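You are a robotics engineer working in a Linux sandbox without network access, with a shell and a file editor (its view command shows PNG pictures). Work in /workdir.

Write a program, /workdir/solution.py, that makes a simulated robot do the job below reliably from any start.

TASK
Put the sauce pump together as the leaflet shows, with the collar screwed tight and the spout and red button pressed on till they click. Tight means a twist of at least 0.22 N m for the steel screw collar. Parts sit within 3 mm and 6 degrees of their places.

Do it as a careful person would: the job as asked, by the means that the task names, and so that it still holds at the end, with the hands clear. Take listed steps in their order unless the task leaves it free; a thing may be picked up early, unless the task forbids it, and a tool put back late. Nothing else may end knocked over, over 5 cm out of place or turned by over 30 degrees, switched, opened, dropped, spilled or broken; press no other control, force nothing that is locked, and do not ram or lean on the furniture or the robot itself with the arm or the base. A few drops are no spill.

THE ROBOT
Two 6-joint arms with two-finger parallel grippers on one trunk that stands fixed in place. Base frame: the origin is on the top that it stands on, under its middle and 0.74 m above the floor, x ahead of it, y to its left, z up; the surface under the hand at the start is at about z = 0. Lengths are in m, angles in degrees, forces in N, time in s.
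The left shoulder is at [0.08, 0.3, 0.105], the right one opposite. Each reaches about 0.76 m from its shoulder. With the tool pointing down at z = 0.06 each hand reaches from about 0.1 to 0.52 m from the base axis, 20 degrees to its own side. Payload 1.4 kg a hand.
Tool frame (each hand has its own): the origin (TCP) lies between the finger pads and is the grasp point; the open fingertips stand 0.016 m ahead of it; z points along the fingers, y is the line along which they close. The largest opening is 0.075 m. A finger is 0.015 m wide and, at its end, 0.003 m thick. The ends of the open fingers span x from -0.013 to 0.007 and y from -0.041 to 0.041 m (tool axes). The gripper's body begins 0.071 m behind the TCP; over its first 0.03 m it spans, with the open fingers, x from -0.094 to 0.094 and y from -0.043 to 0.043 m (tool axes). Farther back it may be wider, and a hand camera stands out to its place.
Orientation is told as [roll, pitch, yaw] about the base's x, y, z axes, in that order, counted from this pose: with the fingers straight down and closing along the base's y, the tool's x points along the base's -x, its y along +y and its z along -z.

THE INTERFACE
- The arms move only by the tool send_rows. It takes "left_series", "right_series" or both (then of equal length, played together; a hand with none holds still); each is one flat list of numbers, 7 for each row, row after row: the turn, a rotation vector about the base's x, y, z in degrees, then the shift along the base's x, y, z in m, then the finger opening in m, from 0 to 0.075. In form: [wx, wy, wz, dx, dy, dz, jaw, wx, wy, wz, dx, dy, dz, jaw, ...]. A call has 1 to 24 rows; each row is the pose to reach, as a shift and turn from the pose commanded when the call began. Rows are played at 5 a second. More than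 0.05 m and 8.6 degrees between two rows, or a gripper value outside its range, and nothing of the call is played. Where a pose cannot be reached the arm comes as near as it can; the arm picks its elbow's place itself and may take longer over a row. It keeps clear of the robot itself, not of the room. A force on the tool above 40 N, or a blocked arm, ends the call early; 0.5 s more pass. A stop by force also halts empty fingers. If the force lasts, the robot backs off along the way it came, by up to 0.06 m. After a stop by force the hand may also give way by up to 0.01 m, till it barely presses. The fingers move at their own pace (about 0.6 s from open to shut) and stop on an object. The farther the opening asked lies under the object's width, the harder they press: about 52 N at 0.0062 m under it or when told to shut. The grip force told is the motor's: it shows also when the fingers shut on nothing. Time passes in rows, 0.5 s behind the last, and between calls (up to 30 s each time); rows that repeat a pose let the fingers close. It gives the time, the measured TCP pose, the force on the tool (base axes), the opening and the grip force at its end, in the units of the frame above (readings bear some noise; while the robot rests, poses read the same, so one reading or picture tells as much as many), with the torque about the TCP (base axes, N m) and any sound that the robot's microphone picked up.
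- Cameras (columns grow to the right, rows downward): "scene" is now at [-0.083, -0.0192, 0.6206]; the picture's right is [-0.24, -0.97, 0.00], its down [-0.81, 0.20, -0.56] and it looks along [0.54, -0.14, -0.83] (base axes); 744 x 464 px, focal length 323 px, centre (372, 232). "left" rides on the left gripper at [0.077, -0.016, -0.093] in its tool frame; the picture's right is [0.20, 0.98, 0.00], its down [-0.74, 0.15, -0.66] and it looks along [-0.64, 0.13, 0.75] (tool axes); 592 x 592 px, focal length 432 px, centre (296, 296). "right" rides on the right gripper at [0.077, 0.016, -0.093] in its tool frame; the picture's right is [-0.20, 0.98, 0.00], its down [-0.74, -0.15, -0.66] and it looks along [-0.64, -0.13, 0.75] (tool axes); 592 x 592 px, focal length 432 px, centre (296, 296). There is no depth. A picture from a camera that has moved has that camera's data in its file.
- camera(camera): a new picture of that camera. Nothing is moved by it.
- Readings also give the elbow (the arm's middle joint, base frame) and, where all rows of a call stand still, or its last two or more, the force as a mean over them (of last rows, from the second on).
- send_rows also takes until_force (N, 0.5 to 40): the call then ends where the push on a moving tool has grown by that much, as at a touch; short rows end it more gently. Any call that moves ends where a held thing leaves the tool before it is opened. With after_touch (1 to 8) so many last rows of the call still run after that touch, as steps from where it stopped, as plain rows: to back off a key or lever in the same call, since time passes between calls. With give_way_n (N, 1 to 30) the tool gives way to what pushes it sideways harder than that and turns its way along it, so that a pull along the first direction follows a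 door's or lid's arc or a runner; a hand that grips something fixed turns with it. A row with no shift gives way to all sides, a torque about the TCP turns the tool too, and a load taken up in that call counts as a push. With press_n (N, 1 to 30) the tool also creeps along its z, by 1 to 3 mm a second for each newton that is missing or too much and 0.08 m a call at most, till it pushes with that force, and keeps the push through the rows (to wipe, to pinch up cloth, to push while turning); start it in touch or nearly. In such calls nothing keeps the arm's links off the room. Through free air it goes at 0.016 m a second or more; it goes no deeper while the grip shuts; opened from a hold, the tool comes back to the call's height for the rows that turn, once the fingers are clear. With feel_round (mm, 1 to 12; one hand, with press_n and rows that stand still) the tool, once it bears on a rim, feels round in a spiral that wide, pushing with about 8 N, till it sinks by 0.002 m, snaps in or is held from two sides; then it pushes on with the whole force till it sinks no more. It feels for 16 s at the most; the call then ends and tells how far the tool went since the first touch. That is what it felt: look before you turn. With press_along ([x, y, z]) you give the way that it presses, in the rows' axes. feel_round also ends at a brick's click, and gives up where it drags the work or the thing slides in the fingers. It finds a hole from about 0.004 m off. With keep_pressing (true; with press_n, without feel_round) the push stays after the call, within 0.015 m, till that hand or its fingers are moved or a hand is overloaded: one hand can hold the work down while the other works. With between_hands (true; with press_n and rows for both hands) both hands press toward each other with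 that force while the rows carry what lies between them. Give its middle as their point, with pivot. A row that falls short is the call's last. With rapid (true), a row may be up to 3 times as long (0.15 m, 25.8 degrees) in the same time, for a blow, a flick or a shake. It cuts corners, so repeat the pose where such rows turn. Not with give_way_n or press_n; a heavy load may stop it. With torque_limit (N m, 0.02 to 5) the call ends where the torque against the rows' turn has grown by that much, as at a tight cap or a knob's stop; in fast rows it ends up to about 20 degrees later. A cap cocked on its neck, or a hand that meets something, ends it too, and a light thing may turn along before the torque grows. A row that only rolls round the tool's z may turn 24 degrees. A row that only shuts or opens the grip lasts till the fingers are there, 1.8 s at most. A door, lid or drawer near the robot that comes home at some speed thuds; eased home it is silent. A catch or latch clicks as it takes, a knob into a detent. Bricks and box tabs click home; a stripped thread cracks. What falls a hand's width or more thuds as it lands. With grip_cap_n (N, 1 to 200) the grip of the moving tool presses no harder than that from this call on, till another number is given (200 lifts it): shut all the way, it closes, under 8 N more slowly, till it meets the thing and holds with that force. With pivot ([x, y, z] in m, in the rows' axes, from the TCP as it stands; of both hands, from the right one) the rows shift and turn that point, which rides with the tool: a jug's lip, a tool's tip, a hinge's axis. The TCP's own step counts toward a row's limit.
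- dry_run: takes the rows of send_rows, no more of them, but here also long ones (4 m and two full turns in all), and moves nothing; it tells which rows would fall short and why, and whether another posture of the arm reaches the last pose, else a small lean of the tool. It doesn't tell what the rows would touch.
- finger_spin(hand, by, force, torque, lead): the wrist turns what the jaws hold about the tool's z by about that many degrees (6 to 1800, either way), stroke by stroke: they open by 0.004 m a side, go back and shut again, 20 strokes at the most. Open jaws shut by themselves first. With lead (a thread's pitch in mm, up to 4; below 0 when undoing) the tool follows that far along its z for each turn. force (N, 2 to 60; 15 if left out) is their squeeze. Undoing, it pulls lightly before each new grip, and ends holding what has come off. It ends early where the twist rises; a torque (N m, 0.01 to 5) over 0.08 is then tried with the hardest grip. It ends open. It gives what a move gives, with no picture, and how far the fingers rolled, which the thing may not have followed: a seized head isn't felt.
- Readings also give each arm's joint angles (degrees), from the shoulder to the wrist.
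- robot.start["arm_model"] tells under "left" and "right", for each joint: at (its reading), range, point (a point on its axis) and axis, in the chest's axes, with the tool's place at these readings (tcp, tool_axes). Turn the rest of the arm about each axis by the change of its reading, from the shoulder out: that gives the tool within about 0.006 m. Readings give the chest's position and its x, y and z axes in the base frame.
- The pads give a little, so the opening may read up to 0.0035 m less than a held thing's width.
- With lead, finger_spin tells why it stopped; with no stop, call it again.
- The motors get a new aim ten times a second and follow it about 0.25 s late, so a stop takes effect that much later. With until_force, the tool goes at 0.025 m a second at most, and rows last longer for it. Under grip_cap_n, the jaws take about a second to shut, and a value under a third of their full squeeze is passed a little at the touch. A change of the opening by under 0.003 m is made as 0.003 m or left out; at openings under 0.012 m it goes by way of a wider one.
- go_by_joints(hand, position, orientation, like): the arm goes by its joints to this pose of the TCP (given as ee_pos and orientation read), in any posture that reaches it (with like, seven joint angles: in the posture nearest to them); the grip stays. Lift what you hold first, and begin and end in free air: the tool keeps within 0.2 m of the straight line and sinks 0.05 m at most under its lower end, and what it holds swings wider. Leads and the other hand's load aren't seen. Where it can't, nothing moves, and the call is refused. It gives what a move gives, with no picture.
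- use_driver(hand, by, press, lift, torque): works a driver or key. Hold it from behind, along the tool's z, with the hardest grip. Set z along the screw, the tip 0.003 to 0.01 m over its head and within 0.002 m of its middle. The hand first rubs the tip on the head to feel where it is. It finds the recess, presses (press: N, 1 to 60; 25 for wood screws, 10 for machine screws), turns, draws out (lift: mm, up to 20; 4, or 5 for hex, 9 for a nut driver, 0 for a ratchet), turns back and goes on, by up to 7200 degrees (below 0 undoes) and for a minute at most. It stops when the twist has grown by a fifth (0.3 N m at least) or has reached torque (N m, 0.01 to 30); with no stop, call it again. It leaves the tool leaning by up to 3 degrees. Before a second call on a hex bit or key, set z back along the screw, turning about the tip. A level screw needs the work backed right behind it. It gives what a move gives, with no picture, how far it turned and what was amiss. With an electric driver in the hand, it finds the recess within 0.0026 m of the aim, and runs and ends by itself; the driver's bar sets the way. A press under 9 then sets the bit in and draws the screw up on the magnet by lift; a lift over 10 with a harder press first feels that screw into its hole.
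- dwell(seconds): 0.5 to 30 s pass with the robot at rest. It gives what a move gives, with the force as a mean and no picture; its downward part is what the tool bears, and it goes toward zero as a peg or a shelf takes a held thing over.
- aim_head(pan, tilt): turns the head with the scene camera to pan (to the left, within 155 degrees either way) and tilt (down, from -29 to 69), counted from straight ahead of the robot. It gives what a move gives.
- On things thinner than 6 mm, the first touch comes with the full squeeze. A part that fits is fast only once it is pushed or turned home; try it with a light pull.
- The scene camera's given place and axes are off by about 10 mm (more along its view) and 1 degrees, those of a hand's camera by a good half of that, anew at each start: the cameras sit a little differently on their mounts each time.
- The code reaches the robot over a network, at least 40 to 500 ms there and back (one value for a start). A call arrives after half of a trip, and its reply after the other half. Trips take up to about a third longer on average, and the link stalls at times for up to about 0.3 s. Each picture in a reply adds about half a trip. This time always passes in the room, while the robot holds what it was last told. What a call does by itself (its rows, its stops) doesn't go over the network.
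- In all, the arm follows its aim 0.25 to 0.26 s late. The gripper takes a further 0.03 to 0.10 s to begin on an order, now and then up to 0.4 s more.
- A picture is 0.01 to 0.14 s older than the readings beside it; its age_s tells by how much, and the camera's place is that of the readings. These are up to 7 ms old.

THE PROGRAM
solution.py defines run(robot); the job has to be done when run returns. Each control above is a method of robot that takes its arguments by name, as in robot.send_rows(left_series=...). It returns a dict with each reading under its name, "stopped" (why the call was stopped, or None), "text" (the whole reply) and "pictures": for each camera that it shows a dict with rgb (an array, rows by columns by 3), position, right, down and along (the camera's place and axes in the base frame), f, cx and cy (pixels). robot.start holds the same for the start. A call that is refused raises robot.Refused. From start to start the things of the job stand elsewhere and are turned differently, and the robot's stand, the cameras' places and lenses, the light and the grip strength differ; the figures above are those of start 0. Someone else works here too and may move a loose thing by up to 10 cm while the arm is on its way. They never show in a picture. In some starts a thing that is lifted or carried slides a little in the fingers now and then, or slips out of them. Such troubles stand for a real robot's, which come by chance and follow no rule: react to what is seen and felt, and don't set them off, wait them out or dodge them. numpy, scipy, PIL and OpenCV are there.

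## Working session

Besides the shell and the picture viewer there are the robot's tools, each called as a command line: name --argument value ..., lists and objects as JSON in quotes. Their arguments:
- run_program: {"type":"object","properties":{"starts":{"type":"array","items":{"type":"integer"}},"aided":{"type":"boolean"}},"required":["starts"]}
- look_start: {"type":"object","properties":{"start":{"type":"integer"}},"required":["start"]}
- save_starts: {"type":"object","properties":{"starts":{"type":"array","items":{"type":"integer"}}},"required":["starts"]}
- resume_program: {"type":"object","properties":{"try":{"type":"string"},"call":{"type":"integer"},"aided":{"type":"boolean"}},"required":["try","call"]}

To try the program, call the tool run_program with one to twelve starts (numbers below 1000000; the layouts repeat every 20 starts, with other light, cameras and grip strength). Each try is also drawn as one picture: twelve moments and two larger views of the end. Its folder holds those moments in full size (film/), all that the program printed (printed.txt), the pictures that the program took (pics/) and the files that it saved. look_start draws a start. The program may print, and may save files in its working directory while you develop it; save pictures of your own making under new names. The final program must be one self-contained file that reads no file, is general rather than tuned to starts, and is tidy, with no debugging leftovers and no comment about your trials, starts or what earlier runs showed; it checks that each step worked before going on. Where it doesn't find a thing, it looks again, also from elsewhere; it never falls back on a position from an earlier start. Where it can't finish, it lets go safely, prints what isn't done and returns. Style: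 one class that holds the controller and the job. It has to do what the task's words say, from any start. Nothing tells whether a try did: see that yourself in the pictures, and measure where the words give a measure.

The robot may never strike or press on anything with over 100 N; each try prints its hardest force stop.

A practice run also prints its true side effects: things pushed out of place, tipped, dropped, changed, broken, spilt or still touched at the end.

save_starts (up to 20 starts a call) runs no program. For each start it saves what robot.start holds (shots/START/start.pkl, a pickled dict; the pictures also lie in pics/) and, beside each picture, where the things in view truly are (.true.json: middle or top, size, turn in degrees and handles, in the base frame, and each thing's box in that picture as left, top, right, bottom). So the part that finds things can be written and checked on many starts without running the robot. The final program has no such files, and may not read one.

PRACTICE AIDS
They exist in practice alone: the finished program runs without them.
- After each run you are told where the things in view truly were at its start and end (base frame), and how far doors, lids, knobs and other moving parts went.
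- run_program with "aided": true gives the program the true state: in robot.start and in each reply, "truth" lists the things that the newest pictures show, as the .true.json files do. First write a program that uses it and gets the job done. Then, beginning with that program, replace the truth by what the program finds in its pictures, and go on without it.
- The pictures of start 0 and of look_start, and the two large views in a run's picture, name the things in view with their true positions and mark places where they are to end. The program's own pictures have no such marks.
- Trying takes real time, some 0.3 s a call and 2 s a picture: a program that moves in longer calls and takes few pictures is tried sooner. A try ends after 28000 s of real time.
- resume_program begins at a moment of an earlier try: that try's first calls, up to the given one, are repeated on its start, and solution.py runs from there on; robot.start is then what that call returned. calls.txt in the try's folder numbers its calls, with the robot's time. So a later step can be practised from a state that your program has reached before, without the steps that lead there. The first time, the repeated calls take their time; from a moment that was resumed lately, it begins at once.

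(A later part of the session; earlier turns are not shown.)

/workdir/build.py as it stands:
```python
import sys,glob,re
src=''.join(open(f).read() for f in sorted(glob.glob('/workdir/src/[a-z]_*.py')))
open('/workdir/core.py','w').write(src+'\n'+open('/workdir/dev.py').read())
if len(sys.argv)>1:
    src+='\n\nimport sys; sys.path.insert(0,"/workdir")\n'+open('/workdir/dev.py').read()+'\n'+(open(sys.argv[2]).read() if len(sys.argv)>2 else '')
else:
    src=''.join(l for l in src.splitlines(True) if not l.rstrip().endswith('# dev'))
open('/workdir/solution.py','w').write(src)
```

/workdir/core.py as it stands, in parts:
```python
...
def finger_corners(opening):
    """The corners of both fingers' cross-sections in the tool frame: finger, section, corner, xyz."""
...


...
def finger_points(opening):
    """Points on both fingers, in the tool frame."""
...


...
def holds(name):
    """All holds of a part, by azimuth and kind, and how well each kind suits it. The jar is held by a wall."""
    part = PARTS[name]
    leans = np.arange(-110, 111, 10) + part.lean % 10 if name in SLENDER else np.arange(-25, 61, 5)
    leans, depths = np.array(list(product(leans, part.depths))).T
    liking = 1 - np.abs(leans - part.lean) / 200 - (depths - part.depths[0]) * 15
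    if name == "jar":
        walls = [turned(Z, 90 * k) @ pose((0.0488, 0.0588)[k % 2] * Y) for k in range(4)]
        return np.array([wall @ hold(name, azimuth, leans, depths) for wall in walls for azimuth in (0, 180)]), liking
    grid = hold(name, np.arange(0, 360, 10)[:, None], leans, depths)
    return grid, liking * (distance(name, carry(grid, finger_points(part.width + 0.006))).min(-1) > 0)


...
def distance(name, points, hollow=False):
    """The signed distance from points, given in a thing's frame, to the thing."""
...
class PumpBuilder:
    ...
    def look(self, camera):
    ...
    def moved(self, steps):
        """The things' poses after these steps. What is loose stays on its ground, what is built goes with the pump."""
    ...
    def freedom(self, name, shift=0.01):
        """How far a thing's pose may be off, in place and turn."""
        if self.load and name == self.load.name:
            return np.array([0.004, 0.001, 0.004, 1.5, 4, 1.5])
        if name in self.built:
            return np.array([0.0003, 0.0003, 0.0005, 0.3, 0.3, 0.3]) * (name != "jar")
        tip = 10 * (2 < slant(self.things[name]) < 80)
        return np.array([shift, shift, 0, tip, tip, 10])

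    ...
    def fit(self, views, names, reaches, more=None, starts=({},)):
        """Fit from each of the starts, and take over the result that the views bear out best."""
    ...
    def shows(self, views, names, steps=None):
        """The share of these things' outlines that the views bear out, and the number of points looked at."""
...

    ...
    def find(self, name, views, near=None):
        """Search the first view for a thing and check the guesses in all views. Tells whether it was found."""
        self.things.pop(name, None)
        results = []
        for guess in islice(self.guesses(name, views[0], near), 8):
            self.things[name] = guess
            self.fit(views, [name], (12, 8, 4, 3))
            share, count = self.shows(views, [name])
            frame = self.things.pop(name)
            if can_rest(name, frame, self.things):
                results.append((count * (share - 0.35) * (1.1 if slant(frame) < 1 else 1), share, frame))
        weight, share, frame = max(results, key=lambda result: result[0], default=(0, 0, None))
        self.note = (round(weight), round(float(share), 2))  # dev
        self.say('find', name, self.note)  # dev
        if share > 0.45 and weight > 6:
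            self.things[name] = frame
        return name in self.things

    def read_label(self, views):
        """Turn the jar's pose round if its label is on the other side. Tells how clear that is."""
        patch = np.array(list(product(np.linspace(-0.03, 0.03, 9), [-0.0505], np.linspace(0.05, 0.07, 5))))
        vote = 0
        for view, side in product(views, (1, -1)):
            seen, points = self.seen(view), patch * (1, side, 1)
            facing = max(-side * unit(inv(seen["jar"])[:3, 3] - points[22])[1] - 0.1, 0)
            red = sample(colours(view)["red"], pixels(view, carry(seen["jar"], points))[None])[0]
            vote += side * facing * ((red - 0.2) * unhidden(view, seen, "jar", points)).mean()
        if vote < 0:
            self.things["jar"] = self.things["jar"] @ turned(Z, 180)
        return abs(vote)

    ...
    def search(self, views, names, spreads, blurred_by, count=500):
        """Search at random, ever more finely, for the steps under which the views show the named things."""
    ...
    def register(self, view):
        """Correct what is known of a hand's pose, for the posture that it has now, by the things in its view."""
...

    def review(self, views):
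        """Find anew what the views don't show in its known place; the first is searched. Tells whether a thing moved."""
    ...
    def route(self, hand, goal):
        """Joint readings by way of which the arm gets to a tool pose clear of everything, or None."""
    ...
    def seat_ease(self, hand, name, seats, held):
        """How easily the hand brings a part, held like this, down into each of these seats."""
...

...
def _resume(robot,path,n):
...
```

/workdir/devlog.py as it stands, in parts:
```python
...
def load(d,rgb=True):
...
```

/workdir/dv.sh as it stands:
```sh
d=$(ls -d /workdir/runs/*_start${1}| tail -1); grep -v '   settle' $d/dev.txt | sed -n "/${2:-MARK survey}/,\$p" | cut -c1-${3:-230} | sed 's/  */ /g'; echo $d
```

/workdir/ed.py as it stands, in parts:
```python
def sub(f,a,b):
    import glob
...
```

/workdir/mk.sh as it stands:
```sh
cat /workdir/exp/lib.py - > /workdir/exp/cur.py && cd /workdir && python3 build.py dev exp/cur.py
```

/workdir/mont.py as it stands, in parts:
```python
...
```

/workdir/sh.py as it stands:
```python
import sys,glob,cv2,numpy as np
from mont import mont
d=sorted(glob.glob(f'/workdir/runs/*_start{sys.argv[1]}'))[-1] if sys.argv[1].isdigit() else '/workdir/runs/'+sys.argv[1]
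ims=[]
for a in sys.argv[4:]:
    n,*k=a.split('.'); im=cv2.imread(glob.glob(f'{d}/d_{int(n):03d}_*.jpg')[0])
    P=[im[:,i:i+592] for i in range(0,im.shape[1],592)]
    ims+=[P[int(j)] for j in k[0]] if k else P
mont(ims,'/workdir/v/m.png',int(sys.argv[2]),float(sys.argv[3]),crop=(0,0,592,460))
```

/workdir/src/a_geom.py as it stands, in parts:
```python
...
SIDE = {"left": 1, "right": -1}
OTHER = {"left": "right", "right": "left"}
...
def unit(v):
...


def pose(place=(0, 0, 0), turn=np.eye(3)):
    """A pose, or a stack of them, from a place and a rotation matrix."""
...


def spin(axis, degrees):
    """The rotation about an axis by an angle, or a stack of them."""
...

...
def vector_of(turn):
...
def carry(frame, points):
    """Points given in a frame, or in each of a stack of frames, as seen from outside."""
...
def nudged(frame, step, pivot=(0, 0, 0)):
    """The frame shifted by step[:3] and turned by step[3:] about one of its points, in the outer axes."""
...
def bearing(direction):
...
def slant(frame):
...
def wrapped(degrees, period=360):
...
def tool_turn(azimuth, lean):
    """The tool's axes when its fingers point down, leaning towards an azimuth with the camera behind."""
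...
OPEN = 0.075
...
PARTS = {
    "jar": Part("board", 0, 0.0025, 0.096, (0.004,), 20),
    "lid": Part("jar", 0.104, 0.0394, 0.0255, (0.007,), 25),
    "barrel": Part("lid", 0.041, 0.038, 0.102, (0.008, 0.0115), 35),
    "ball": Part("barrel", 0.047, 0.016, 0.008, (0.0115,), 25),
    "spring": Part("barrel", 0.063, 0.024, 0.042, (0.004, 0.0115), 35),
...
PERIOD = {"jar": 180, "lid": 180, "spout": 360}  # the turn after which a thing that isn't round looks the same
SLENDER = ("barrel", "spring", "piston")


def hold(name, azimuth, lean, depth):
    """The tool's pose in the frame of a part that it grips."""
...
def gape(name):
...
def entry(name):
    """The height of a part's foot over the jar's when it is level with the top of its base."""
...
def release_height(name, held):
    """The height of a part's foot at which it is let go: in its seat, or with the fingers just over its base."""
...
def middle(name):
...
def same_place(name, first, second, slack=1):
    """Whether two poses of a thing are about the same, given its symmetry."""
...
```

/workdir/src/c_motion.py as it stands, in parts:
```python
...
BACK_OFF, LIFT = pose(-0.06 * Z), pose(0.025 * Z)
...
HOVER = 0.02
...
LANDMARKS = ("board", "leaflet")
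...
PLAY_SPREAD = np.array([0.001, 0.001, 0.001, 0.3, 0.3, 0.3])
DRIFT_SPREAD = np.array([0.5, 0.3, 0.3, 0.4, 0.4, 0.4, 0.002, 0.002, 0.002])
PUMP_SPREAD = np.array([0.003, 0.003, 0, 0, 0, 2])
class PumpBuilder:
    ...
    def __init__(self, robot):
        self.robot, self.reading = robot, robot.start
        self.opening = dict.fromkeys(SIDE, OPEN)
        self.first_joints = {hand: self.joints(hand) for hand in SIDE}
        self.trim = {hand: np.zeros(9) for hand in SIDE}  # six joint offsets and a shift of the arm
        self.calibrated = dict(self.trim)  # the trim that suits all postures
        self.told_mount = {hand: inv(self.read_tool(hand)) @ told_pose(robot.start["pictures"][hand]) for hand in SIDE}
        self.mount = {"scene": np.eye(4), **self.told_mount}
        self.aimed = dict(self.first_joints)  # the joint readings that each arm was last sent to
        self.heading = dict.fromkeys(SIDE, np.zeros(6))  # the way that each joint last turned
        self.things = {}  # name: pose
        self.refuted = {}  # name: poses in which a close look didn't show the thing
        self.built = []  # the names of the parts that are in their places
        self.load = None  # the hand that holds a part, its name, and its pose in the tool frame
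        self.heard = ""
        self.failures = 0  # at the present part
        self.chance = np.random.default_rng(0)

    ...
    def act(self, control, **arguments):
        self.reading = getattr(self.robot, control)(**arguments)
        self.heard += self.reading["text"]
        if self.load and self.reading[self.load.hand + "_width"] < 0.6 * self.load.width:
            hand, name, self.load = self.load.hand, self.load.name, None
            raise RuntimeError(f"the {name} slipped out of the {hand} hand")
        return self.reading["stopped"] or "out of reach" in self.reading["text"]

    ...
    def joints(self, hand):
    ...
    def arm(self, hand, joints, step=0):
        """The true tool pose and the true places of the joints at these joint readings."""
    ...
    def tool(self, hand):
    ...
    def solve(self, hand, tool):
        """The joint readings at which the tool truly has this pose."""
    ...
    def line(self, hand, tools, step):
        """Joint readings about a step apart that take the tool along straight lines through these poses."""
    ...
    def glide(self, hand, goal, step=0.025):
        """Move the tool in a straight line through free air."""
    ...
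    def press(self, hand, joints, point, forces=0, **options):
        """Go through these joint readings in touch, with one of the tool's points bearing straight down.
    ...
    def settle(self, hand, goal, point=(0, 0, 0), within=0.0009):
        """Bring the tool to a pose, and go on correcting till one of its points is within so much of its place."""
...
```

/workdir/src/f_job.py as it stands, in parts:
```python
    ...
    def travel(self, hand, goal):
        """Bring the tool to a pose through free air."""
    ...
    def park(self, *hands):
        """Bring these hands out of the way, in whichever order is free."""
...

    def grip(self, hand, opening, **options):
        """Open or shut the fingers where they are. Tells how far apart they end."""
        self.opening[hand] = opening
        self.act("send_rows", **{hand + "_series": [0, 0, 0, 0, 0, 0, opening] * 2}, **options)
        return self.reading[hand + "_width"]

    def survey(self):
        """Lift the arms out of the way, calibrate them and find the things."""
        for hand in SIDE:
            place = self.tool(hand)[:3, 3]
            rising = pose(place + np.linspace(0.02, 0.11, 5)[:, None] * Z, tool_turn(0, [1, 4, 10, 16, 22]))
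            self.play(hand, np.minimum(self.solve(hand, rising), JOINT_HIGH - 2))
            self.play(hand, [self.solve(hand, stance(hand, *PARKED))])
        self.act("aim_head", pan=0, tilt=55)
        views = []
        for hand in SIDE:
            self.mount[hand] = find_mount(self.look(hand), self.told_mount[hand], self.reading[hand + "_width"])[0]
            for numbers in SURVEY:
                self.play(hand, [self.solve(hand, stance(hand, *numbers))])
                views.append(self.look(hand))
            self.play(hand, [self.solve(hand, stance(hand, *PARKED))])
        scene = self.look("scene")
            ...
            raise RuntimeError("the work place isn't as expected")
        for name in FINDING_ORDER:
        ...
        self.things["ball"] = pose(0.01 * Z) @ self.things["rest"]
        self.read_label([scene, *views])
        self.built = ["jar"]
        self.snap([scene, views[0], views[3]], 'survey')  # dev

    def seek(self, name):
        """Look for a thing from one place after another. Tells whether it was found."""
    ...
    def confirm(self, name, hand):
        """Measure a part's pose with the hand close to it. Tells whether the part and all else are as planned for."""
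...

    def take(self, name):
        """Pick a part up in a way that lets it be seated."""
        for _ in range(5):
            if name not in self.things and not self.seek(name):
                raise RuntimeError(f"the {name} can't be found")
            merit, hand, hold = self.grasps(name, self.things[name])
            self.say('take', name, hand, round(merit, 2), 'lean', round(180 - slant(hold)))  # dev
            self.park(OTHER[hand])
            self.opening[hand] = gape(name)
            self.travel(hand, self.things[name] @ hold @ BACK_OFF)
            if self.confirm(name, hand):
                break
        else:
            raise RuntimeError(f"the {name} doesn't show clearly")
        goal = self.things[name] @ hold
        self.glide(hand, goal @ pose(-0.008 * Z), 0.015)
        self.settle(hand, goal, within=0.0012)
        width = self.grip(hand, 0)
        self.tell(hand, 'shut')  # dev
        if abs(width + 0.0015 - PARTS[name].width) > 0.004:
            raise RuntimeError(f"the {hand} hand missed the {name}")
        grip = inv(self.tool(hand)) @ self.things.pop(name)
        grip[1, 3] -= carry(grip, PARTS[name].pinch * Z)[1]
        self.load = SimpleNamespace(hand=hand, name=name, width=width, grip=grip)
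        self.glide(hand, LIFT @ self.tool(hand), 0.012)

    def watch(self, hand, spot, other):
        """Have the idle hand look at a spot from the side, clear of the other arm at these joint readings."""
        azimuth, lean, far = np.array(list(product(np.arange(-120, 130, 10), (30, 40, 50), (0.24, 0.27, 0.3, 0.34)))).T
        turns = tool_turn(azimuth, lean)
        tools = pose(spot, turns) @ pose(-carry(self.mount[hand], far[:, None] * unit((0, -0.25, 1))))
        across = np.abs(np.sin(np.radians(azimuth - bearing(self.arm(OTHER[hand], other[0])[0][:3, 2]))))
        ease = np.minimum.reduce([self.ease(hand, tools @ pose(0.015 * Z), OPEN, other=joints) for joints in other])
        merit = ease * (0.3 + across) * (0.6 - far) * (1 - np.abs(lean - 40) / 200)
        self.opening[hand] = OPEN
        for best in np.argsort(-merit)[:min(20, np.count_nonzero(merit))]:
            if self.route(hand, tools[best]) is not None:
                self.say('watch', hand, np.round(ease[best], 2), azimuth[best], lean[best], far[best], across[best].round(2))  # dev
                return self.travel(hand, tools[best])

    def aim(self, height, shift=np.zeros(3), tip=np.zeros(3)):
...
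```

```bash
cd /workdir && export OMP_NUM_THREADS=1 OPENBLAS_NUM_THREADS=1 && python3 - <<'E'
from ed import *
s=open('src/f_job.py').read()
a=s.index('    def take(self, name):')
s=s[:a].rstrip('\n')+'\n'
open('src/f_job.py','w').write(s)
sub('f','''    def grip(self, hand, opening, **options):''','''    def withdraw(self, hand):
        """Take the open hand away from what lies between its fingers."""
        up, back = np.array([[0.025, 0, 0.05], [0.035, 0.06, 0]])[..., None] * Z
        goals = pose(up) @ self.tool(hand) @ pose(-back)
        ease = self.ease(hand, goals, self.opening[hand], other=self.joints(OTHER[hand]))
        if ease.any():
            self.glide(hand, goals[np.minimum(ease, 0.6).argmax()], 0.012)

    def grip(self, hand, opening):''')
sub('f','''opening] * 2}, **options)''','''opening] * 2})''')
sub('f','''        self.built = ["jar"]
''','')
sub('c','< 0.6 * self.load.width:','< 0.6 * self.load.width - 0.001:')
sub('c','''        self.heard = ""
''','''        self.label_vote = 0  # how surely the jar's label is on the side where its pose has it
        self.screwed = 0  # degrees by which the collar has been turned
        self.tight = False
        self.clicks = 0
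''')
sub('c','''        self.heard += self.reading["text"]
''','''        self.clicks += "click" in self.reading["text"]
''')
sub('d','''        """Turn the jar's pose round if its label is on the other side. Tells how clear that is."""''','''        """Turn the jar's pose round if these and earlier views have its label on the other side."""''')
sub('d','''        vote = 0
        for view''','''        vote = self.label_vote
        for view''')
sub('d','''        return abs(vote)''','''        self.label_vote = abs(vote)''')
sub('d','''            self.things[name] = frame
        return name in self.things''','''            self.things[name] = frame
            if name == "jar":
                self.label_vote = 0
                self.read_label(views)
        return name in self.things''')
sub('f','''        self.read_label([scene, *views])
''','')
open('src/g_parts.py','w').write('''
    def take(self, name):
        """Pick a part up. Tells the stopover at which to set it down again, or None if it can go to its seat."""
        for _ in range(5):
            if name not in self.things and not self.seek(name):
                raise RuntimeError(f"the {name} can't be found")
            plan = self.plan(name)
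            hand, self.things[name] = plan.hand, plan.start
            self.say('take', name, hand, round(plan.merit, 2), 'lean', round(180 - slant(plan.hold)), plan.stopover is not None and plan.stopover[:2, 3] * 100)  # dev
            self.park(OTHER[hand])
            self.opening[hand] = gape(name)
            self.travel(hand, plan.start @ plan.hold @ BACK_OFF)
            if self.confirm(name, hand):
                break
        else:
            raise RuntimeError(f"the {name} doesn't show clearly")
        goal = self.things[name] @ plan.hold
        self.glide(hand, goal @ pose(-0.008 * Z), 0.015)
        self.settle(hand, goal, within=0.0012)
        width = self.grip(hand, 0)
        self.tell(hand, 'shut')  # dev
        if abs(width + 0.0015 - PARTS[name].width) > 0.004:
            self.grip(hand, gape(name))
            self.withdraw(hand)
            raise RuntimeError(f"the {hand} hand missed the {name}")
        grip = inv(self.tool(hand)) @ self.things.pop(name)
        grip[1, 3] -= carry(grip, plan.hold[:3, 3])[1]
        self.load = SimpleNamespace(hand=hand, name=name, width=width, grip=grip)
        self.glide(hand, LIFT @ self.tool(hand), 0.012)
        return plan.stopover

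    def let_go(self, frame):
        """Open the hand, which leaves its part in this pose, and take it away."""
        hand, name, self.load = self.load.hand, self.load.name, None
        self.things[name] = frame
        self.grip(hand, gape(name))
        self.withdraw(hand)

    def set_down(self, frame):
        """Carry the held part to a pose on the board and leave it there."""
        hand, goal = self.load.hand, frame @ inv(self.load.grip)
        self.travel(hand, LIFT @ goal)
        self.glide(hand, pose(0.006 * Z) @ goal, 0.01)
        self.glide(hand, pose(-0.002 * Z) @ goal, 0.003)
        self.tell(hand, 'down')  # dev
        self.let_go(frame)

    def watch(self, hand, spot, other):
        """Have the idle hand look at a spot from the side, clear of the other arm at these joint readings."""
        azimuth, lean, far = np.array(list(product(np.arange(-120, 130, 10), (30, 40, 50), (0.24, 0.27, 0.3, 0.34)))).T
        turns = tool_turn(azimuth, lean)
        tools = pose(spot, turns) @ pose(-carry(self.mount[hand], far[:, None] * unit((0, -0.25, 1))))
        across = np.abs(np.sin(np.radians(azimuth - bearing(self.arm(OTHER[hand], other[0])[0][:3, 2]))))
        ease = np.minimum.reduce([self.ease(hand, tools @ pose(0.015 * Z), OPEN, other=joints) for joints in other])
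        merit = ease * (0.3 + across) * (0.6 - far) * (1 - np.abs(lean - 40) / 200)
        self.opening[hand] = OPEN
        for best in np.argsort(-merit)[:min(20, np.count_nonzero(merit))]:
            if self.route(hand, tools[best]) is not None:
                self.say('watch', hand, np.round(ease[best], 2), azimuth[best], lean[best], far[best], across[best].round(2))  # dev
                return self.travel(hand, tools[best])

    def bring(self):
        """Carry the held part over the pump, with the idle hand looking on."""
        hand, name, held = self.load.hand, self.load.name, inv(self.load.grip)
        for _ in range(3):
            seats = self.seats(name)
            ease = self.seat_ease(hand, name, seats, held)
            if not ease.any():
                raise RuntimeError(f"the {hand} hand can't bring the {name} to its seat")
            heights = np.array([entry(name) + HOVER, release_height(name, held)])
            tools = seats[:, None] @ pose(heights[:, None] * Z) @ held
            tools = tools[(ease * (1 - np.nan_to_num(np.abs(self.solve(hand, tools[:, 0])[:, 4:]).sum(-1)) / 500)).argmax()]
            self.park(OTHER[hand])
            self.travel(hand, tools[0])
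            self.watch(OTHER[hand], carry(self.things["jar"], (entry(name) + 0.01) * Z), self.solve(hand, tools))
            jar = self.things["jar"]
            self.review([self.look("scene")])
            if same_place("jar", jar, self.things["jar"], 2):
                break

    def held(self):
        """The pose of the held part on the jar."""
        return inv(self.things["jar"]) @ self.tool(self.load.hand) @ self.load.grip

    def aim(self, height, shift=np.zeros(3), tip=np.zeros(3)):
        """The tool pose that holds the part over its base, with its foot at this height on the jar."""
        name, jar = self.load.name, self.things["jar"]
        mouth = carry(inv(jar) @ self.things[PARTS[name].base], 2 * middle(PARTS[name].base))
        yaw = bearing(self.held()[:3, 0])
        yaw -= wrapped(yaw, PERIOD[name]) if name in PERIOD else 0
        upright = pose((*mouth[:2], height), spin(Z, yaw))
        return jar @ nudged(upright, np.r_[shift, tip], HOLLOW.get(name, 0) * Z) @ inv(self.load.grip)

    def sight(self, first):
        """Fit the held part, the pump and both hands' poses to a picture from each hand."""
        name, views = self.load.name, [self.look(self.load.hand), self.look(OTHER[self.load.hand])]
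        before = self.load.grip, self.things['jar'], self.tool(self.load.hand)  # dev
        if first:
            for view in views:
                self.register(view)
            starts = {}, *(self.search(views, [name], {name: self.freedom(name)}, 3) for _ in range(2))
            self.fit(views, [name], (10, 7, 5, 3), {}, starts)
        spreads = dict.fromkeys(SIDE, DRIFT_SPREAD / 2) | dict.fromkeys(LANDMARKS, PLAY_SPREAD) | {"pump": PUMP_SPREAD}
        self.fit(views, [name, *self.built, *LANDMARKS], (6, 4, 3, 3, 2), spreads)
        self.say('sight', 'grip', (self.load.grip - before[0])[:3, 3] * 1000, vector_of(self.load.grip @ inv(before[0])), 'jar', (self.things['jar'] - before[1])[:2, 3] * 1000, 'tool', (self.tool(self.load.hand) - before[2])[:3, 3] * 1000, np.array([[100 * self.shows([v], n)[0] for v in views] for n in ([name], [PARTS[name].base], self.built)]).ravel().astype(int), 'at', self.held()[:3, 3] * 1000)  # dev
        self.snap(views, 'sight_' + name)  # dev
        if min(self.shows(views, [name])[0], self.shows(views, self.built)[0]) < 0.4:
            raise RuntimeError(f"the {name} doesn't show over the pump")

    def steer(self, *aim):
        """Bring the held part to an aim over its base, by looking and correcting."""
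        hand = self.load.hand
        for count in range(4):
            self.sight(count == 0)
            goal = self.aim(*aim)
            miss = ((goal - self.tool(hand)) @ self.load.grip)[:3, 3]
            if norm(miss[:2]) < 0.0008 and abs(miss[2]) < 0.002:
                break
            self.settle(hand, goal, self.load.grip[:3, 3])

    def lower(self, aims, step, force=0):
        """Take the held part through these aims, in touch. Tells the height that its foot gets to."""
        hand = self.load.hand
        self.press(hand, self.line(hand, [self.tool(hand), *(self.aim(*aim) for aim in aims)], step), self.load.grip[:3, 3], force)
        self.tell(hand, 'lower ' + str(self.held()[:3, 3] * 1000) + str(self.held()[:2, 2] * 57.3))  # dev
        return self.held()[2, 3]

    def insert(self):
        """Start the held part into or onto its base: tipped so that one edge leads, then pushed across and set upright."""
        hand, name = self.load.hand, self.load.name
        top, touch = entry(name), entry(name) - HOLLOW.get(name, 0)
        angle, rise = (4, 0.007) if name == "lid" else (7, 0.004)
        for turn in (0, 110, 220, 330):
            side = spin(Z, turn) @ unit((inv(self.things["jar"]) @ self.tool(hand))[:3, 2] * (-1, -1, 0))
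            side = np.sign(side) * (1, 1, 0) if name == "lid" else side
            shift, tip = 0.0025 * side * (-1 if PARTS[name].base in ("piston", "spout") else 1), angle * unit(np.cross(Z, side))
            self.steer(top + rise, -shift, tip)
            dip = (touch - 0.003, -shift, tip), (touch - 0.005, shift, tip), (touch - 0.007, shift), (touch - 0.01,)
            if self.lower([(touch + rise, -shift, tip), *dip], 0.002) < touch - 0.0055:
                return
            self.glide(hand, self.aim(top + 0.01), 0.01)
        raise RuntimeError(f"the {name} won't go into its place")
''')
sub('a','''SLENDER = ("barrel", "spring", "piston")
''','''SLENDER = ("barrel", "spring", "piston")
HOLLOW = {"collar": 0.021}  # how far a part passes over the top of its base before it meets it
''')
E
cat > exp/lib.py <<'E'
def truth(b,*names):
    for t in b.robot.truth or []:
        if t['name'].split()[-1] in names: b.say('TRUE',t['name'].split()[-1],t['centre'],'yaw',t['yaw'],'tilt',t['tilt'],t['foot_top_z'])
def pics(b,tag): b.snap([b.look('left'),b.look('right')],tag)
def upgrade(b):
    for k,v in dict(label_vote=1,screwed=0,tight=False,clicks=0,failures=0).items(): b.__dict__.setdefault(k,v)
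    return b
E
grep -n "heard" -r runs/01[89]*/dev.txt runs/02*/dev.txt | head -3 | cut -c1-250
```

```text
(no output)
```

```bash
cd /workdir && export OMP_NUM_THREADS=1 OPENBLAS_NUM_THREADS=1 && sh mk.sh <<'E'
def run(robot):
    b=upgrade(_resume(robot,'/workdir/runs/023_start14/st_s11.pkl',339))
    h='right'; b.things=b.moved({'pump':np.array([-0.003,-0.002,0,0,0,-40])})
    b.things['collar']=b.things['jar']@pose(Z*0.125); b.built.append('collar'); b.say(b.built,list(b.things))
    b.press(h,b.joints(h)[None],np.zeros(3)); b.grip(h,OPEN); b.withdraw(h); b.park(*SIDE); b.mark('free')
    for k in range(3):
        so=b.take('spout')
        if so is None: break
        b.set_down(so); truth(b,'spout')
    b.mark('spout_held'); b.bring(); b.mark('spout_over')
    b.steer(entry('spout')+0.004); truth(b,'spout','piston','collar'); b.mark('spout_steered')
E
```

```text
(no output)
```

resume_program --try "023_start14" --call 339 --aided true

```text
start 14: the program crashed; ended at 551 s after 37 calls; force stops 0; side effects: pump spout is still touched; picture: runs/027_start14/film.png
truly, at the start (base frame, m): steel pump jar middle [0.223, -0.048, 0.068], turned -89.0 degrees; black pump lid middle [0.345, 0.122, 0.029], turned -89.0 degrees; white pump barrel middle [0.287, 0.227, 0.065], turned -168.0 degrees; steel valve ball middle [0.225, 0.104, 0.03], turned -89.0 degrees; steel spring middle [0.22, 0.164, 0.04], turned 73.0 degrees; blue piston middle [0.329, -0.241, 0.052], turned -111.0 degrees; steel screw collar middle [0.381, -0.312, 0.025], turned -135.0 degrees; black pump spout middle [0.185, -0.338, 0.029], turned -130.0 degrees; red push button middle [0.191, -0.152, 0.02], turned -68.0 degrees; ball rest middle [0.225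, 0.104, 0.018], turned -89.0 degrees; green prep board middle [0.304, -0.045, 0.006], turned -89.0 degrees; sauce pump leaflet middle [0.559, 0.024, 0.133], turned -89.0 degrees
truly, at the end (base frame, m): steel pump jar middle [0.22, -0.05, 0.068], turned -128.0 degrees; black pump lid middle [0.22, -0.05, 0.133], turned -130.0 degrees; blue piston middle [0.219, -0.05, 0.17], turned -110.0 degrees; steel screw collar middle [0.22, -0.05, 0.15], turned -138.0 degrees; black pump spout middle [0.204, -0.024, 0.231], turned -148.0 degrees; red push button middle [0.191, -0.152, 0.02], turned -68.0 degrees; green prep board middle [0.304, -0.044, 0.006], turned -89.0 degrees; ball rest middle [0.226, 0.103, 0.017], turned -91.0 degrees; sauce pump leaflet middle [0.559, 0.024, 0.133], turned -89.0 degrees
Traceback (most recent call last):
  File "solution.py", line 1599, in run
    b.steer(entry('spout')+0.004); truth(b,'spout','piston','collar'); b.mark('spout_steered')
    ~~~~~~~^^^^^^^^^^^^^^^^^^^^^^
  File "solution.py", line 1521, in steer
    self.sight(count == 0)
    ~~~~~~~~~~^^^^^^^^^^^^
  File "solution.py", line 1515, in sight
    raise RuntimeError(f"the {name} doesn't show over the pump")
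RuntimeError: the spout doesn't show over the pump
```

```bash
cd /workdir && sh dv.sh 14 . ; ls runs/027_start14/*.jpg; python3 sh.py 14 2 1 $(ls runs/027_start14/d_*.jpg | sed 's/.*d_\([0-9]*\)_.*/\1/')
```

```text
[339 490s] ['jar', 'lid', 'barrel', 'ball', 'spring', 'piston', 'collar'] ['board', 'leaflet', 'jar', 'button', 'spout', 'rest', 'lid', 'barrel', 'ball', 'spring', 'piston', 'collar']
[344 502s] MARK free
[344 502s] take spout right 0.58 lean 0 [ 31.9 -19.6]
[347 507s] seen 0.89 [-0.1 0.6 0. ] [-0.1 -0. -0.1 -0.1 0.7 0.1 1.7 0.2 1.6]
[350 512s] shut tcp [ 209.6 -361.2 32.4] F [-0.2 -0.2 -0.1] T [2. 2. 1.] w 30.8 g 58 | 
[354 519s] down tcp [ 319.6 -197.2 31.7] F [-0.4 -0.3 0.2] T [-2. -1. 0.] w 30.8 g 58 | 
[356 522s] TRUE spout [0.32, -0.165, 0.029] yaw 179.0 tilt 0 [0.012, 0.046]
[356 522s] take spout right 0.94 lean 35 False
[359 527s] seen 0.77 [ 0.8 -0.5 0. ] [-0. 0.1 -0.1 -0.2 0.2 0.2 -1.7 0.3 1.1]
[366 536s] shut tcp [ 311.9 -195.7 37.1] F [ 0.2 -0.2 0.3] T [-3. -3. 0.] w 30.8 g 58 | 
[367 538s] MARK spout_held
[368 542s] watch left 0.99 -60.0 50.0 0.3 0.93
[370 546s] MARK spout_over
[372 546s] sight grip [-3.3 0.6 0.3] [1.7 1.1 3.5] jar [-0.6 -1. ] tool [ 0.7 1.7 -1.8] [45 41 96 79 84 78] at [ -6.9 -0.6 217.2]
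[376 551s] sight grip [-0.7 -0.3 0.7] [ 0.4 0. -0. ] jar [ 0.6 -0.1] tool [ 0.2 -1.2 0.9] [43 29 95 70 90 77] at [ -0.4 1.2 202.9]
/workdir/runs/027_start14
runs/027_start14/d_347_take_spout.jpg
runs/027_start14/d_359_take_spout.jpg
runs/027_start14/d_372_sight_spout.jpg
runs/027_start14/d_376_sight_spout.jpg
```

View /workdir/v/m.png

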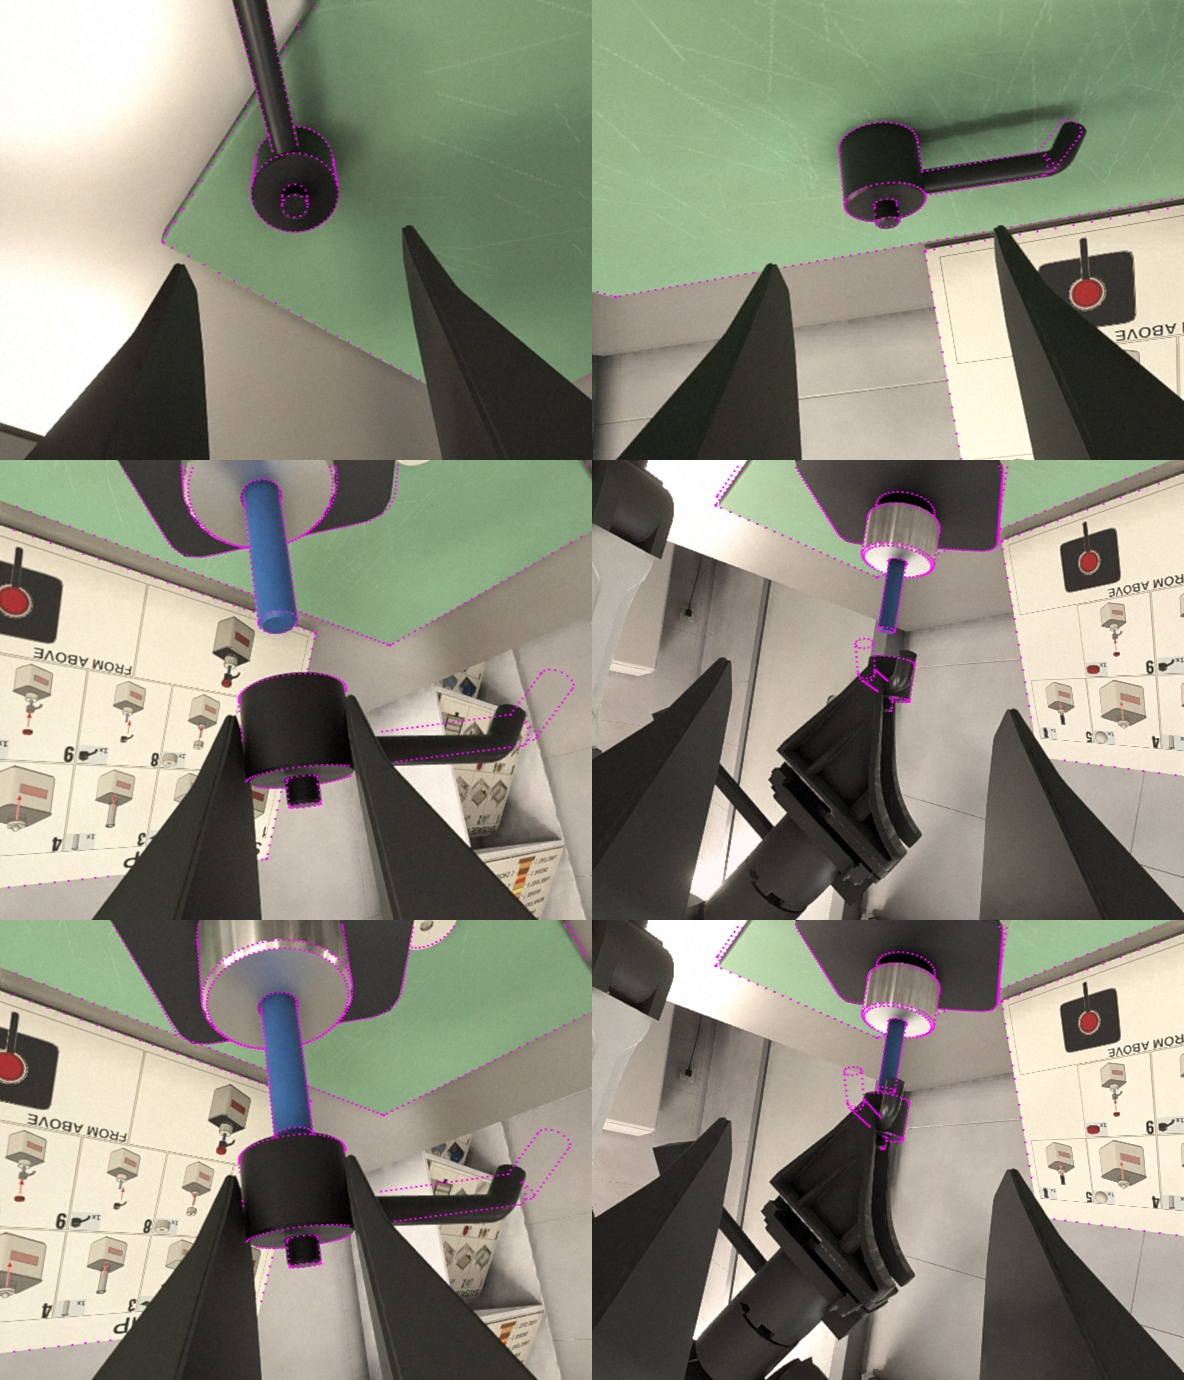

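```bash
cd /workdir && export OMP_NUM_THREADS=1 OPENBLAS_NUM_THREADS=1 && python3 - <<'E'
from ed import *
sub('a','''    return grid, liking * (distance(name, carry(grid, finger_points(part.width + 0.006))).min(-1) > 0)''','''    inner = finger_corners(part.width + 0.004)[:, :5, ::2]
    inner = np.linspace(*np.moveaxis(np.linspace(inner[:, :-1], inner[:, 1:], 4), 3, 0), 10).reshape(-1, 3)
    return grid, liking * (distance(name, carry(grid, inner)).min(-1) > 0.0012)''')
sub('d','''            return np.array([0.004, 0.001, 0.004, 1.5, 4, 1.5])''','''            return np.array([0.004, 0.001, 0.004, 1.5, 4, 1.5]) * (1, 1, 1, *[3 if name == "spout" else 1] * 3)''')
sub('d','''(1, 1, 1, *[3 if name == "spout" else 1] * 3)''','''((1, 1, 1, 4, 1, 4) if name == "spout" else 1)''')
E
python3 build.py; python3 - <<'E'
from core import *
import time
for n in PARTS:
    t=time.time(); g,l=holds(n); l=np.broadcast_to(l,g.shape[:2]); print(n,(l>0).mean().round(2),round(time.time()-t,1))
    if n=='spout':
        for k in range(0,54,3): print(round(-25+k/3*5),''.join('x' if v>0 else '.' for v in l[:,k]),''.join('x' if v>0 else '.' for v in l[:,k+2]))
E
python3 t_plan.py 3 7 1 17 14 | cut -c1-250
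```

```text
jar 1.0 0.0
lid 1.0 0.0
barrel 1.0 0.1
ball 1.0 0.0
spring 1.0 0.0
piston 1.0 0.1
collar 1.0 0.1
spout 0.49 0.1
-25 ....xxxxxxxxxxx...........xxx....... ....xxxxxxxxxxx..........xxxxx......
-20 ....xxxxxxxxxxx..........xxxxx...... ....xxxxxxxxxxx..........xxxxx......
-15 ....xxxxxxxxxxx..........xxxxx...... ....xxxxxxxxxxx.........xxxxxxx.....
-10 ....xxxxxxxxxxx..........xxxxx...... ....xxxxxxxxxxx.........xxxxxxx.....
-5 ....xxxxxxxxxxx.........xxxxxxx..... ....xxxxxxxxxxx........xxxxxxxxx....
0 ....xxxxxxxxxxx.........xxxxxxx..... ....xxxxxxxxxxx........xxxxxxxxx....
5 ....xxxxxxxxxxx.........xxxxxxx..... .....xxxxxxxxx.........xxxxxxxxx....
10 .....xxxxxxxxx..........xxxxxxx..... .....xxxxxxxxx.........xxxxxxxxx....
15 .....xxxxxxxxx.........xxxxxxxxx.... .....xxxxxxxxx........xxxxxxxxxxx...
20 .....xxxxxxxxx.........xxxxxxxxx.... .....xxxxxxxxx........xxxxxxxxxxx...
25 .....xxxxxxxxx.........xxxxxxxxx.... .....xxxxxxxxx........xxxxxxxxxxx...
30 .....xxxxxxxxx.........xxxxxxxxx.... .....xxxxxxxxx........xxxxxxxxxxx...
35 ......xxxxxxx..........xxxxxxxxx.... ......xxxxxxx.........xxxxxxxxxxx...
40 ......xxxxxxx..........xxxxxxxxx.... ......xxxxxxx........xxxxxxxxxxxxx..
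45 ......xxxxxxx..........xxxxxxxxx.... ......xxxxxxx........xxxxxxxxxxxxx..
50 ......xxxxxxx..........xxxxxxxxx.... ......xxxxxxx........xxxxxxxxxxxxx..
55 .......xxxxx...........xxxxxxxxx.... .......xxxxx.........xxxxxxxxxxxxx..
60 .......xxxxx..........xxxxxxxxxxx... .......xxxxx.........xxxxxxxxxxxxx..
button 1.0 0.0
3 jar r66/20[25 -3] lid l96/25 bar r83/35 bal l97/30 spr l99/35 pis r95/45 col r100/30 spo r1/25[ 32 -20] > r97/30 but r95/35 5s
7 jar r63/40[ 22 -10] lid l94/25 bar l95/45 bal l97/30 spr l36/105[29 14]L > l63/85 pis r30/85 col r95/40 spo r35/5[ 36 -15] > r61/45 button NONE 6s
1 jar r61/25[ 24 -11] lid l92/30 bar l94/45 bal r98/25 spr l98/35 pis r90/35 col r45/10[ 26 -25] > r94/35 spo r51/10[ 33 -25] > r93/35 but r96/40 7s
17 jar l51/35[23 -2] lid l98/25 bar l45/105[26 19]L > l70/85 bal l98/25 spr l98/35 pis r90/35 col r97/35 spo r49/5[ 32 -20] > l75/35 but r73/60 6s
14 lid l97/25 bar l95/45 bal l97/30 spr l96/35 pis r100/35 col r97/35 spo r58/0[ 31 -19] > r90/40 but r92/40 6s
```

```bash
cd /workdir && export OMP_NUM_THREADS=1 OPENBLAS_NUM_THREADS=1 && sh mk.sh <<'E'
def run(robot):
    b=upgrade(_resume(robot,'/workdir/runs/027_start14/st_free.pkl',344))
    for k in range(3):
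        so=b.take('spout')
        if so is None: break
        b.set_down(so); truth(b,'spout')
    b.mark('spout_held'); b.bring(); b.mark('spout_over')
    b.insert(); b.mark('spout_in'); pics(b,'in'); truth(b,'spout','piston')
    h=b.load.hand
    for F in (3,6,10,14,18,22,26,30):
        z=b.held()[2,3]
        b.press(h,b.solve(h,np.array([b.aim(z)]*3)),b.load.grip[:3,3],F); b.tell(h,f'F{F} {b.held()[:3,3]*1000} {b.held()[:2,2]*57}')
        b.snap([b.look(OTHER[h])],'press'); truth(b,'spout','piston')
        if b.clicks: break
    b.mark('clicked')
E
```

```text
(no output)
```

resume_program --try "027_start14" --call 344 --aided true

```text
start 14: the program ran to its end; ended at 569 s after 53 calls; force stops 0; side effects: pump spout is still touched; picture: runs/028_start14/film.png
truly, at the start (base frame, m): steel pump jar middle [0.223, -0.048, 0.068], turned -89.0 degrees; black pump lid middle [0.345, 0.122, 0.029], turned -89.0 degrees; white pump barrel middle [0.287, 0.227, 0.065], turned -168.0 degrees; steel valve ball middle [0.225, 0.104, 0.03], turned -89.0 degrees; steel spring middle [0.22, 0.164, 0.04], turned 73.0 degrees; blue piston middle [0.329, -0.241, 0.052], turned -111.0 degrees; steel screw collar middle [0.381, -0.312, 0.025], turned -135.0 degrees; black pump spout middle [0.185, -0.338, 0.029], turned -130.0 degrees; red push button middle [0.191, -0.152, 0.02], turned -68.0 degrees; ball rest middle [0.225, 0.104, 0.018], turned -89.0 degrees; green prep board middle [0.304, -0.045, 0.006], turned -89.0 degrees; sauce pump leaflet middle [0.559, 0.024, 0.133], turned -89.0 degrees
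truly, at the end (base frame, m): steel pump jar middle [0.22, -0.05, 0.068], turned -128.0 degrees; black pump lid middle [0.22, -0.05, 0.133], turned -130.0 degrees; blue piston middle [0.219, -0.049, 0.17], turned -110.0 degrees; steel screw collar middle [0.22, -0.05, 0.15], turned -138.0 degrees; black pump spout middle [0.196, -0.029, 0.213], turned -131.0 degrees; red push button middle [0.191, -0.152, 0.02], turned -68.0 degrees; green prep board middle [0.304, -0.044, 0.006], turned -89.0 degrees; sauce pump leaflet middle [0.559, 0.024, 0.133], turned -89.0 degrees
```

```bash
cd /workdir && sh dv.sh 14 . 260; ls runs/028_start14/*.jpg
```

```text
[344 502s] take spout right 0.58 lean 0 [ 31.9 -19.6]
[347 507s] seen 0.91 [-0.2 0.6 0. ] [-0.1 0. -0.1 -0.1 0.6 0.2 1.8 0.1 1.6]
[350 512s] shut tcp [ 210.2 -360.6 33.2] F [ 0.3 -0.2 1.1] T [-2. -4. 0.] w 30.8 g 58 | 
[354 519s] down tcp [ 319.2 -196.7 32. ] F [-0.1 0.6 0.4] T [-2. 2. 1.] w 30.8 g 58 | 
[356 522s] TRUE spout [0.32, -0.164, 0.029] yaw 180.0 tilt 0 [0.012, 0.046]
[356 522s] take spout right 0.85 lean 45 False
[359 528s] seen 0.71 [0.7 0. 0. ] [-0.2 -0.3 -0.2 -0.4 0.2 0.1 0.1 1.3 -0.6]
[363 534s] shut tcp [ 313.7 -201.3 36. ] F [-0.1 0. 0.1] T [-1. 1. -2.] w 30.8 g 58 | 
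[364 535s] MARK spout_held
[365 539s] watch left 0.82 -50.0 50.0 0.27 0.63
[367 543s] MARK spout_over
[369 543s] sight grip [-1.8 0.1 3.2] [-1.4 -1. -0.5] jar [-0. -1.] tool [0.3 0.9 0.5] [74 57 88 85 88 80] at [ -6.3 -0.4 219. ]
[373 548s] sight grip [-0. -0.1 -0.2] [ 0.3 -0.4 -0.2] jar [-0.1 0.2] tool [ 0.3 -0.5 0. ] [75 55 95 90 89 83] at [ 2.8 2.4 201. ]
[378 552s] sight grip [ 0.1 -0. -0.3] [ 0.3 -0.2 -0. ] jar [ 0.1 -0.4] tool [-0.2 -0.3 0.1] [76 58 93 85 87 82] at [ 2.8 1.6 200.7]
[379 556s] lower [ -1.1 -0.9 187.7][ 0.2 -0.1] tcp [220.6 -59.9 224. ] F [ 0.9 -0.5 0.8] T [-1. 5. 0.] w 30.8 g 58 | 
[379 556s] MARK spout_in
[381 556s] TRUE piston [0.219, -0.049, 0.17] yaw -109.0 tilt 1 [0.13, 0.21]
[381 556s] TRUE spout [0.196, -0.028, 0.215] yaw -131.0 tilt 1 [0.197, 0.234]
[382 558s] F3 [ 0.5 1.2 185.7] [-0.2 -0.1] tcp [221.3 -62.3 222.1] F [-0.5 0.5 1.8] T [0. 0. 0.] w 30.8 g 58 | 
[383 558s] TRUE piston [0.219, -0.05, 0.17] yaw -109.0 tilt 0 [0.13, 0.21]
[383 558s] TRUE spout [0.196, -0.03, 0.214] yaw -131.0 tilt 1 [0.196, 0.232]
[384 559s] F6 [ -0.9 0.7 184.9] [-0.2 -0. ] tcp [221.9 -61. 221.2] F [0.5 0.5 8.3] T [ 3. 4. -3.] w 30.8 g 58 | 
[385 559s] TRUE piston [0.22, -0.049, 0.17] yaw -109.0 tilt 1 [0.13, 0.21]
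[385 559s] TRUE spout [0.196, -0.028, 0.214] yaw -131.0 tilt 1 [0.196, 0.232]
[386 561s] F10 [ 0.1 1.8 184.1] [-0.1 -0.4] tcp [221.9 -62.4 220.5] F [ 0.2 0.1 11.1] T [12. -1. 1.] w 30.8 g 58 | 
[387 561s] TRUE piston [0.219, -0.05, 0.17] yaw -109.0 tilt 0 [0.13, 0.21]
[387 561s] TRUE spout [0.196, -0.029, 0.214] yaw -131.0 tilt 1 [0.196, 0.231]
[388 562s] F14 [ 0.9 0.9 181.5] [-0.5 -0.3] tcp [220.8 -62.2 217.9] F [ 0.6 0.4 15.4] T [24. -1. -1.] w 30.8 g 58 | heard: snap
[389 562s] TRUE piston [0.219, -0.049, 0.17] yaw -109.0 tilt 1 [0.13, 0.21]
[389 562s] TRUE spout [0.196, -0.028, 0.213] yaw -131.0 tilt 1 [0.195, 0.23]
[390 564s] F18 [ 1. 2.1 178.1] [-0.9 -0.4] tcp [221.8 -63. 214.6] F [ 0.1 0.4 17.1] T [27. -2. 2.] w 30.8 g 58 | 
[391 564s] TRUE piston [0.219, -0.049, 0.17] yaw -109.0 tilt 1 [0.13, 0.21]
[391 564s] TRUE spout [0.196, -0.029, 0.213] yaw -131.0 tilt 1 [0.195, 0.23]
[392 565s] F22 [ 1.9 2.8 175.5] [-1. -0.5] tcp [221.7 -64. 212. ] F [ 0.1 -0.3 24.7] T [25. 0. 0.] w 30.8 g 58 | 
[393 565s] TRUE piston [0.219, -0.049, 0.17] yaw -109.0 tilt 0 [0.13, 0.21]
[393 565s] TRUE spout [0.196, -0.029, 0.213] yaw -131.0 tilt 0 [0.195, 0.23]
[394 567s] F26 [ 1.9 2.9 175.1] [-1.1 -0.4] tcp [221.8 -64.1 211.6] F [ 0.3 -0.3 28.7] T [21. -4. 1.] w 30.8 g 58 | 
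[395 567s] TRUE piston [0.219, -0.049, 0.17] yaw -109.0 tilt 0 [0.13, 0.21]
[395 567s] TRUE spout [0.196, -0.029, 0.213] yaw -131.0 tilt 0 [0.196, 0.23]
[396 568s] F30 [ 2.6 2.4 174.6] [-1.1 -0.5] tcp [221. -64.3 211.1] F [ 0.5 -0.3 32.8] T [25. -3. 5.] w 30.8 g 58 | 
[397 568s] TRUE piston [0.219, -0.049, 0.17] yaw -110.0 tilt 0 [0.13, 0.21]
[397 568s] TRUE spout [0.196, -0.029, 0.213] yaw -131.0 tilt 0 [0.196, 0.23]
[397 568s] MARK clicked
/workdir/runs/028_start14
runs/028_start14/d_347_take_spout.jpg
runs/028_start14/d_359_take_spout.jpg
runs/028_start14/d_369_sight_spout.jpg
runs/028_start14/d_373_sight_spout.jpg
runs/028_start14/d_378_sight_spout.jpg
runs/028_start14/d_381_in.jpg
runs/028_start14/d_383_press.jpg
runs/028_start14/d_385_press.jpg
runs/028_start14/d_387_press.jpg
runs/028_start14/d_389_press.jpg
runs/028_start14/d_391_press.jpg
runs/028_start14/d_393_press.jpg
runs/028_start14/d_395_press.jpg
runs/028_start14/d_397_press.jpg
```

```bash
cd /workdir && python3 sh.py 14 3 0.8 378 383 389 393 397
```

```text
(no output)
```

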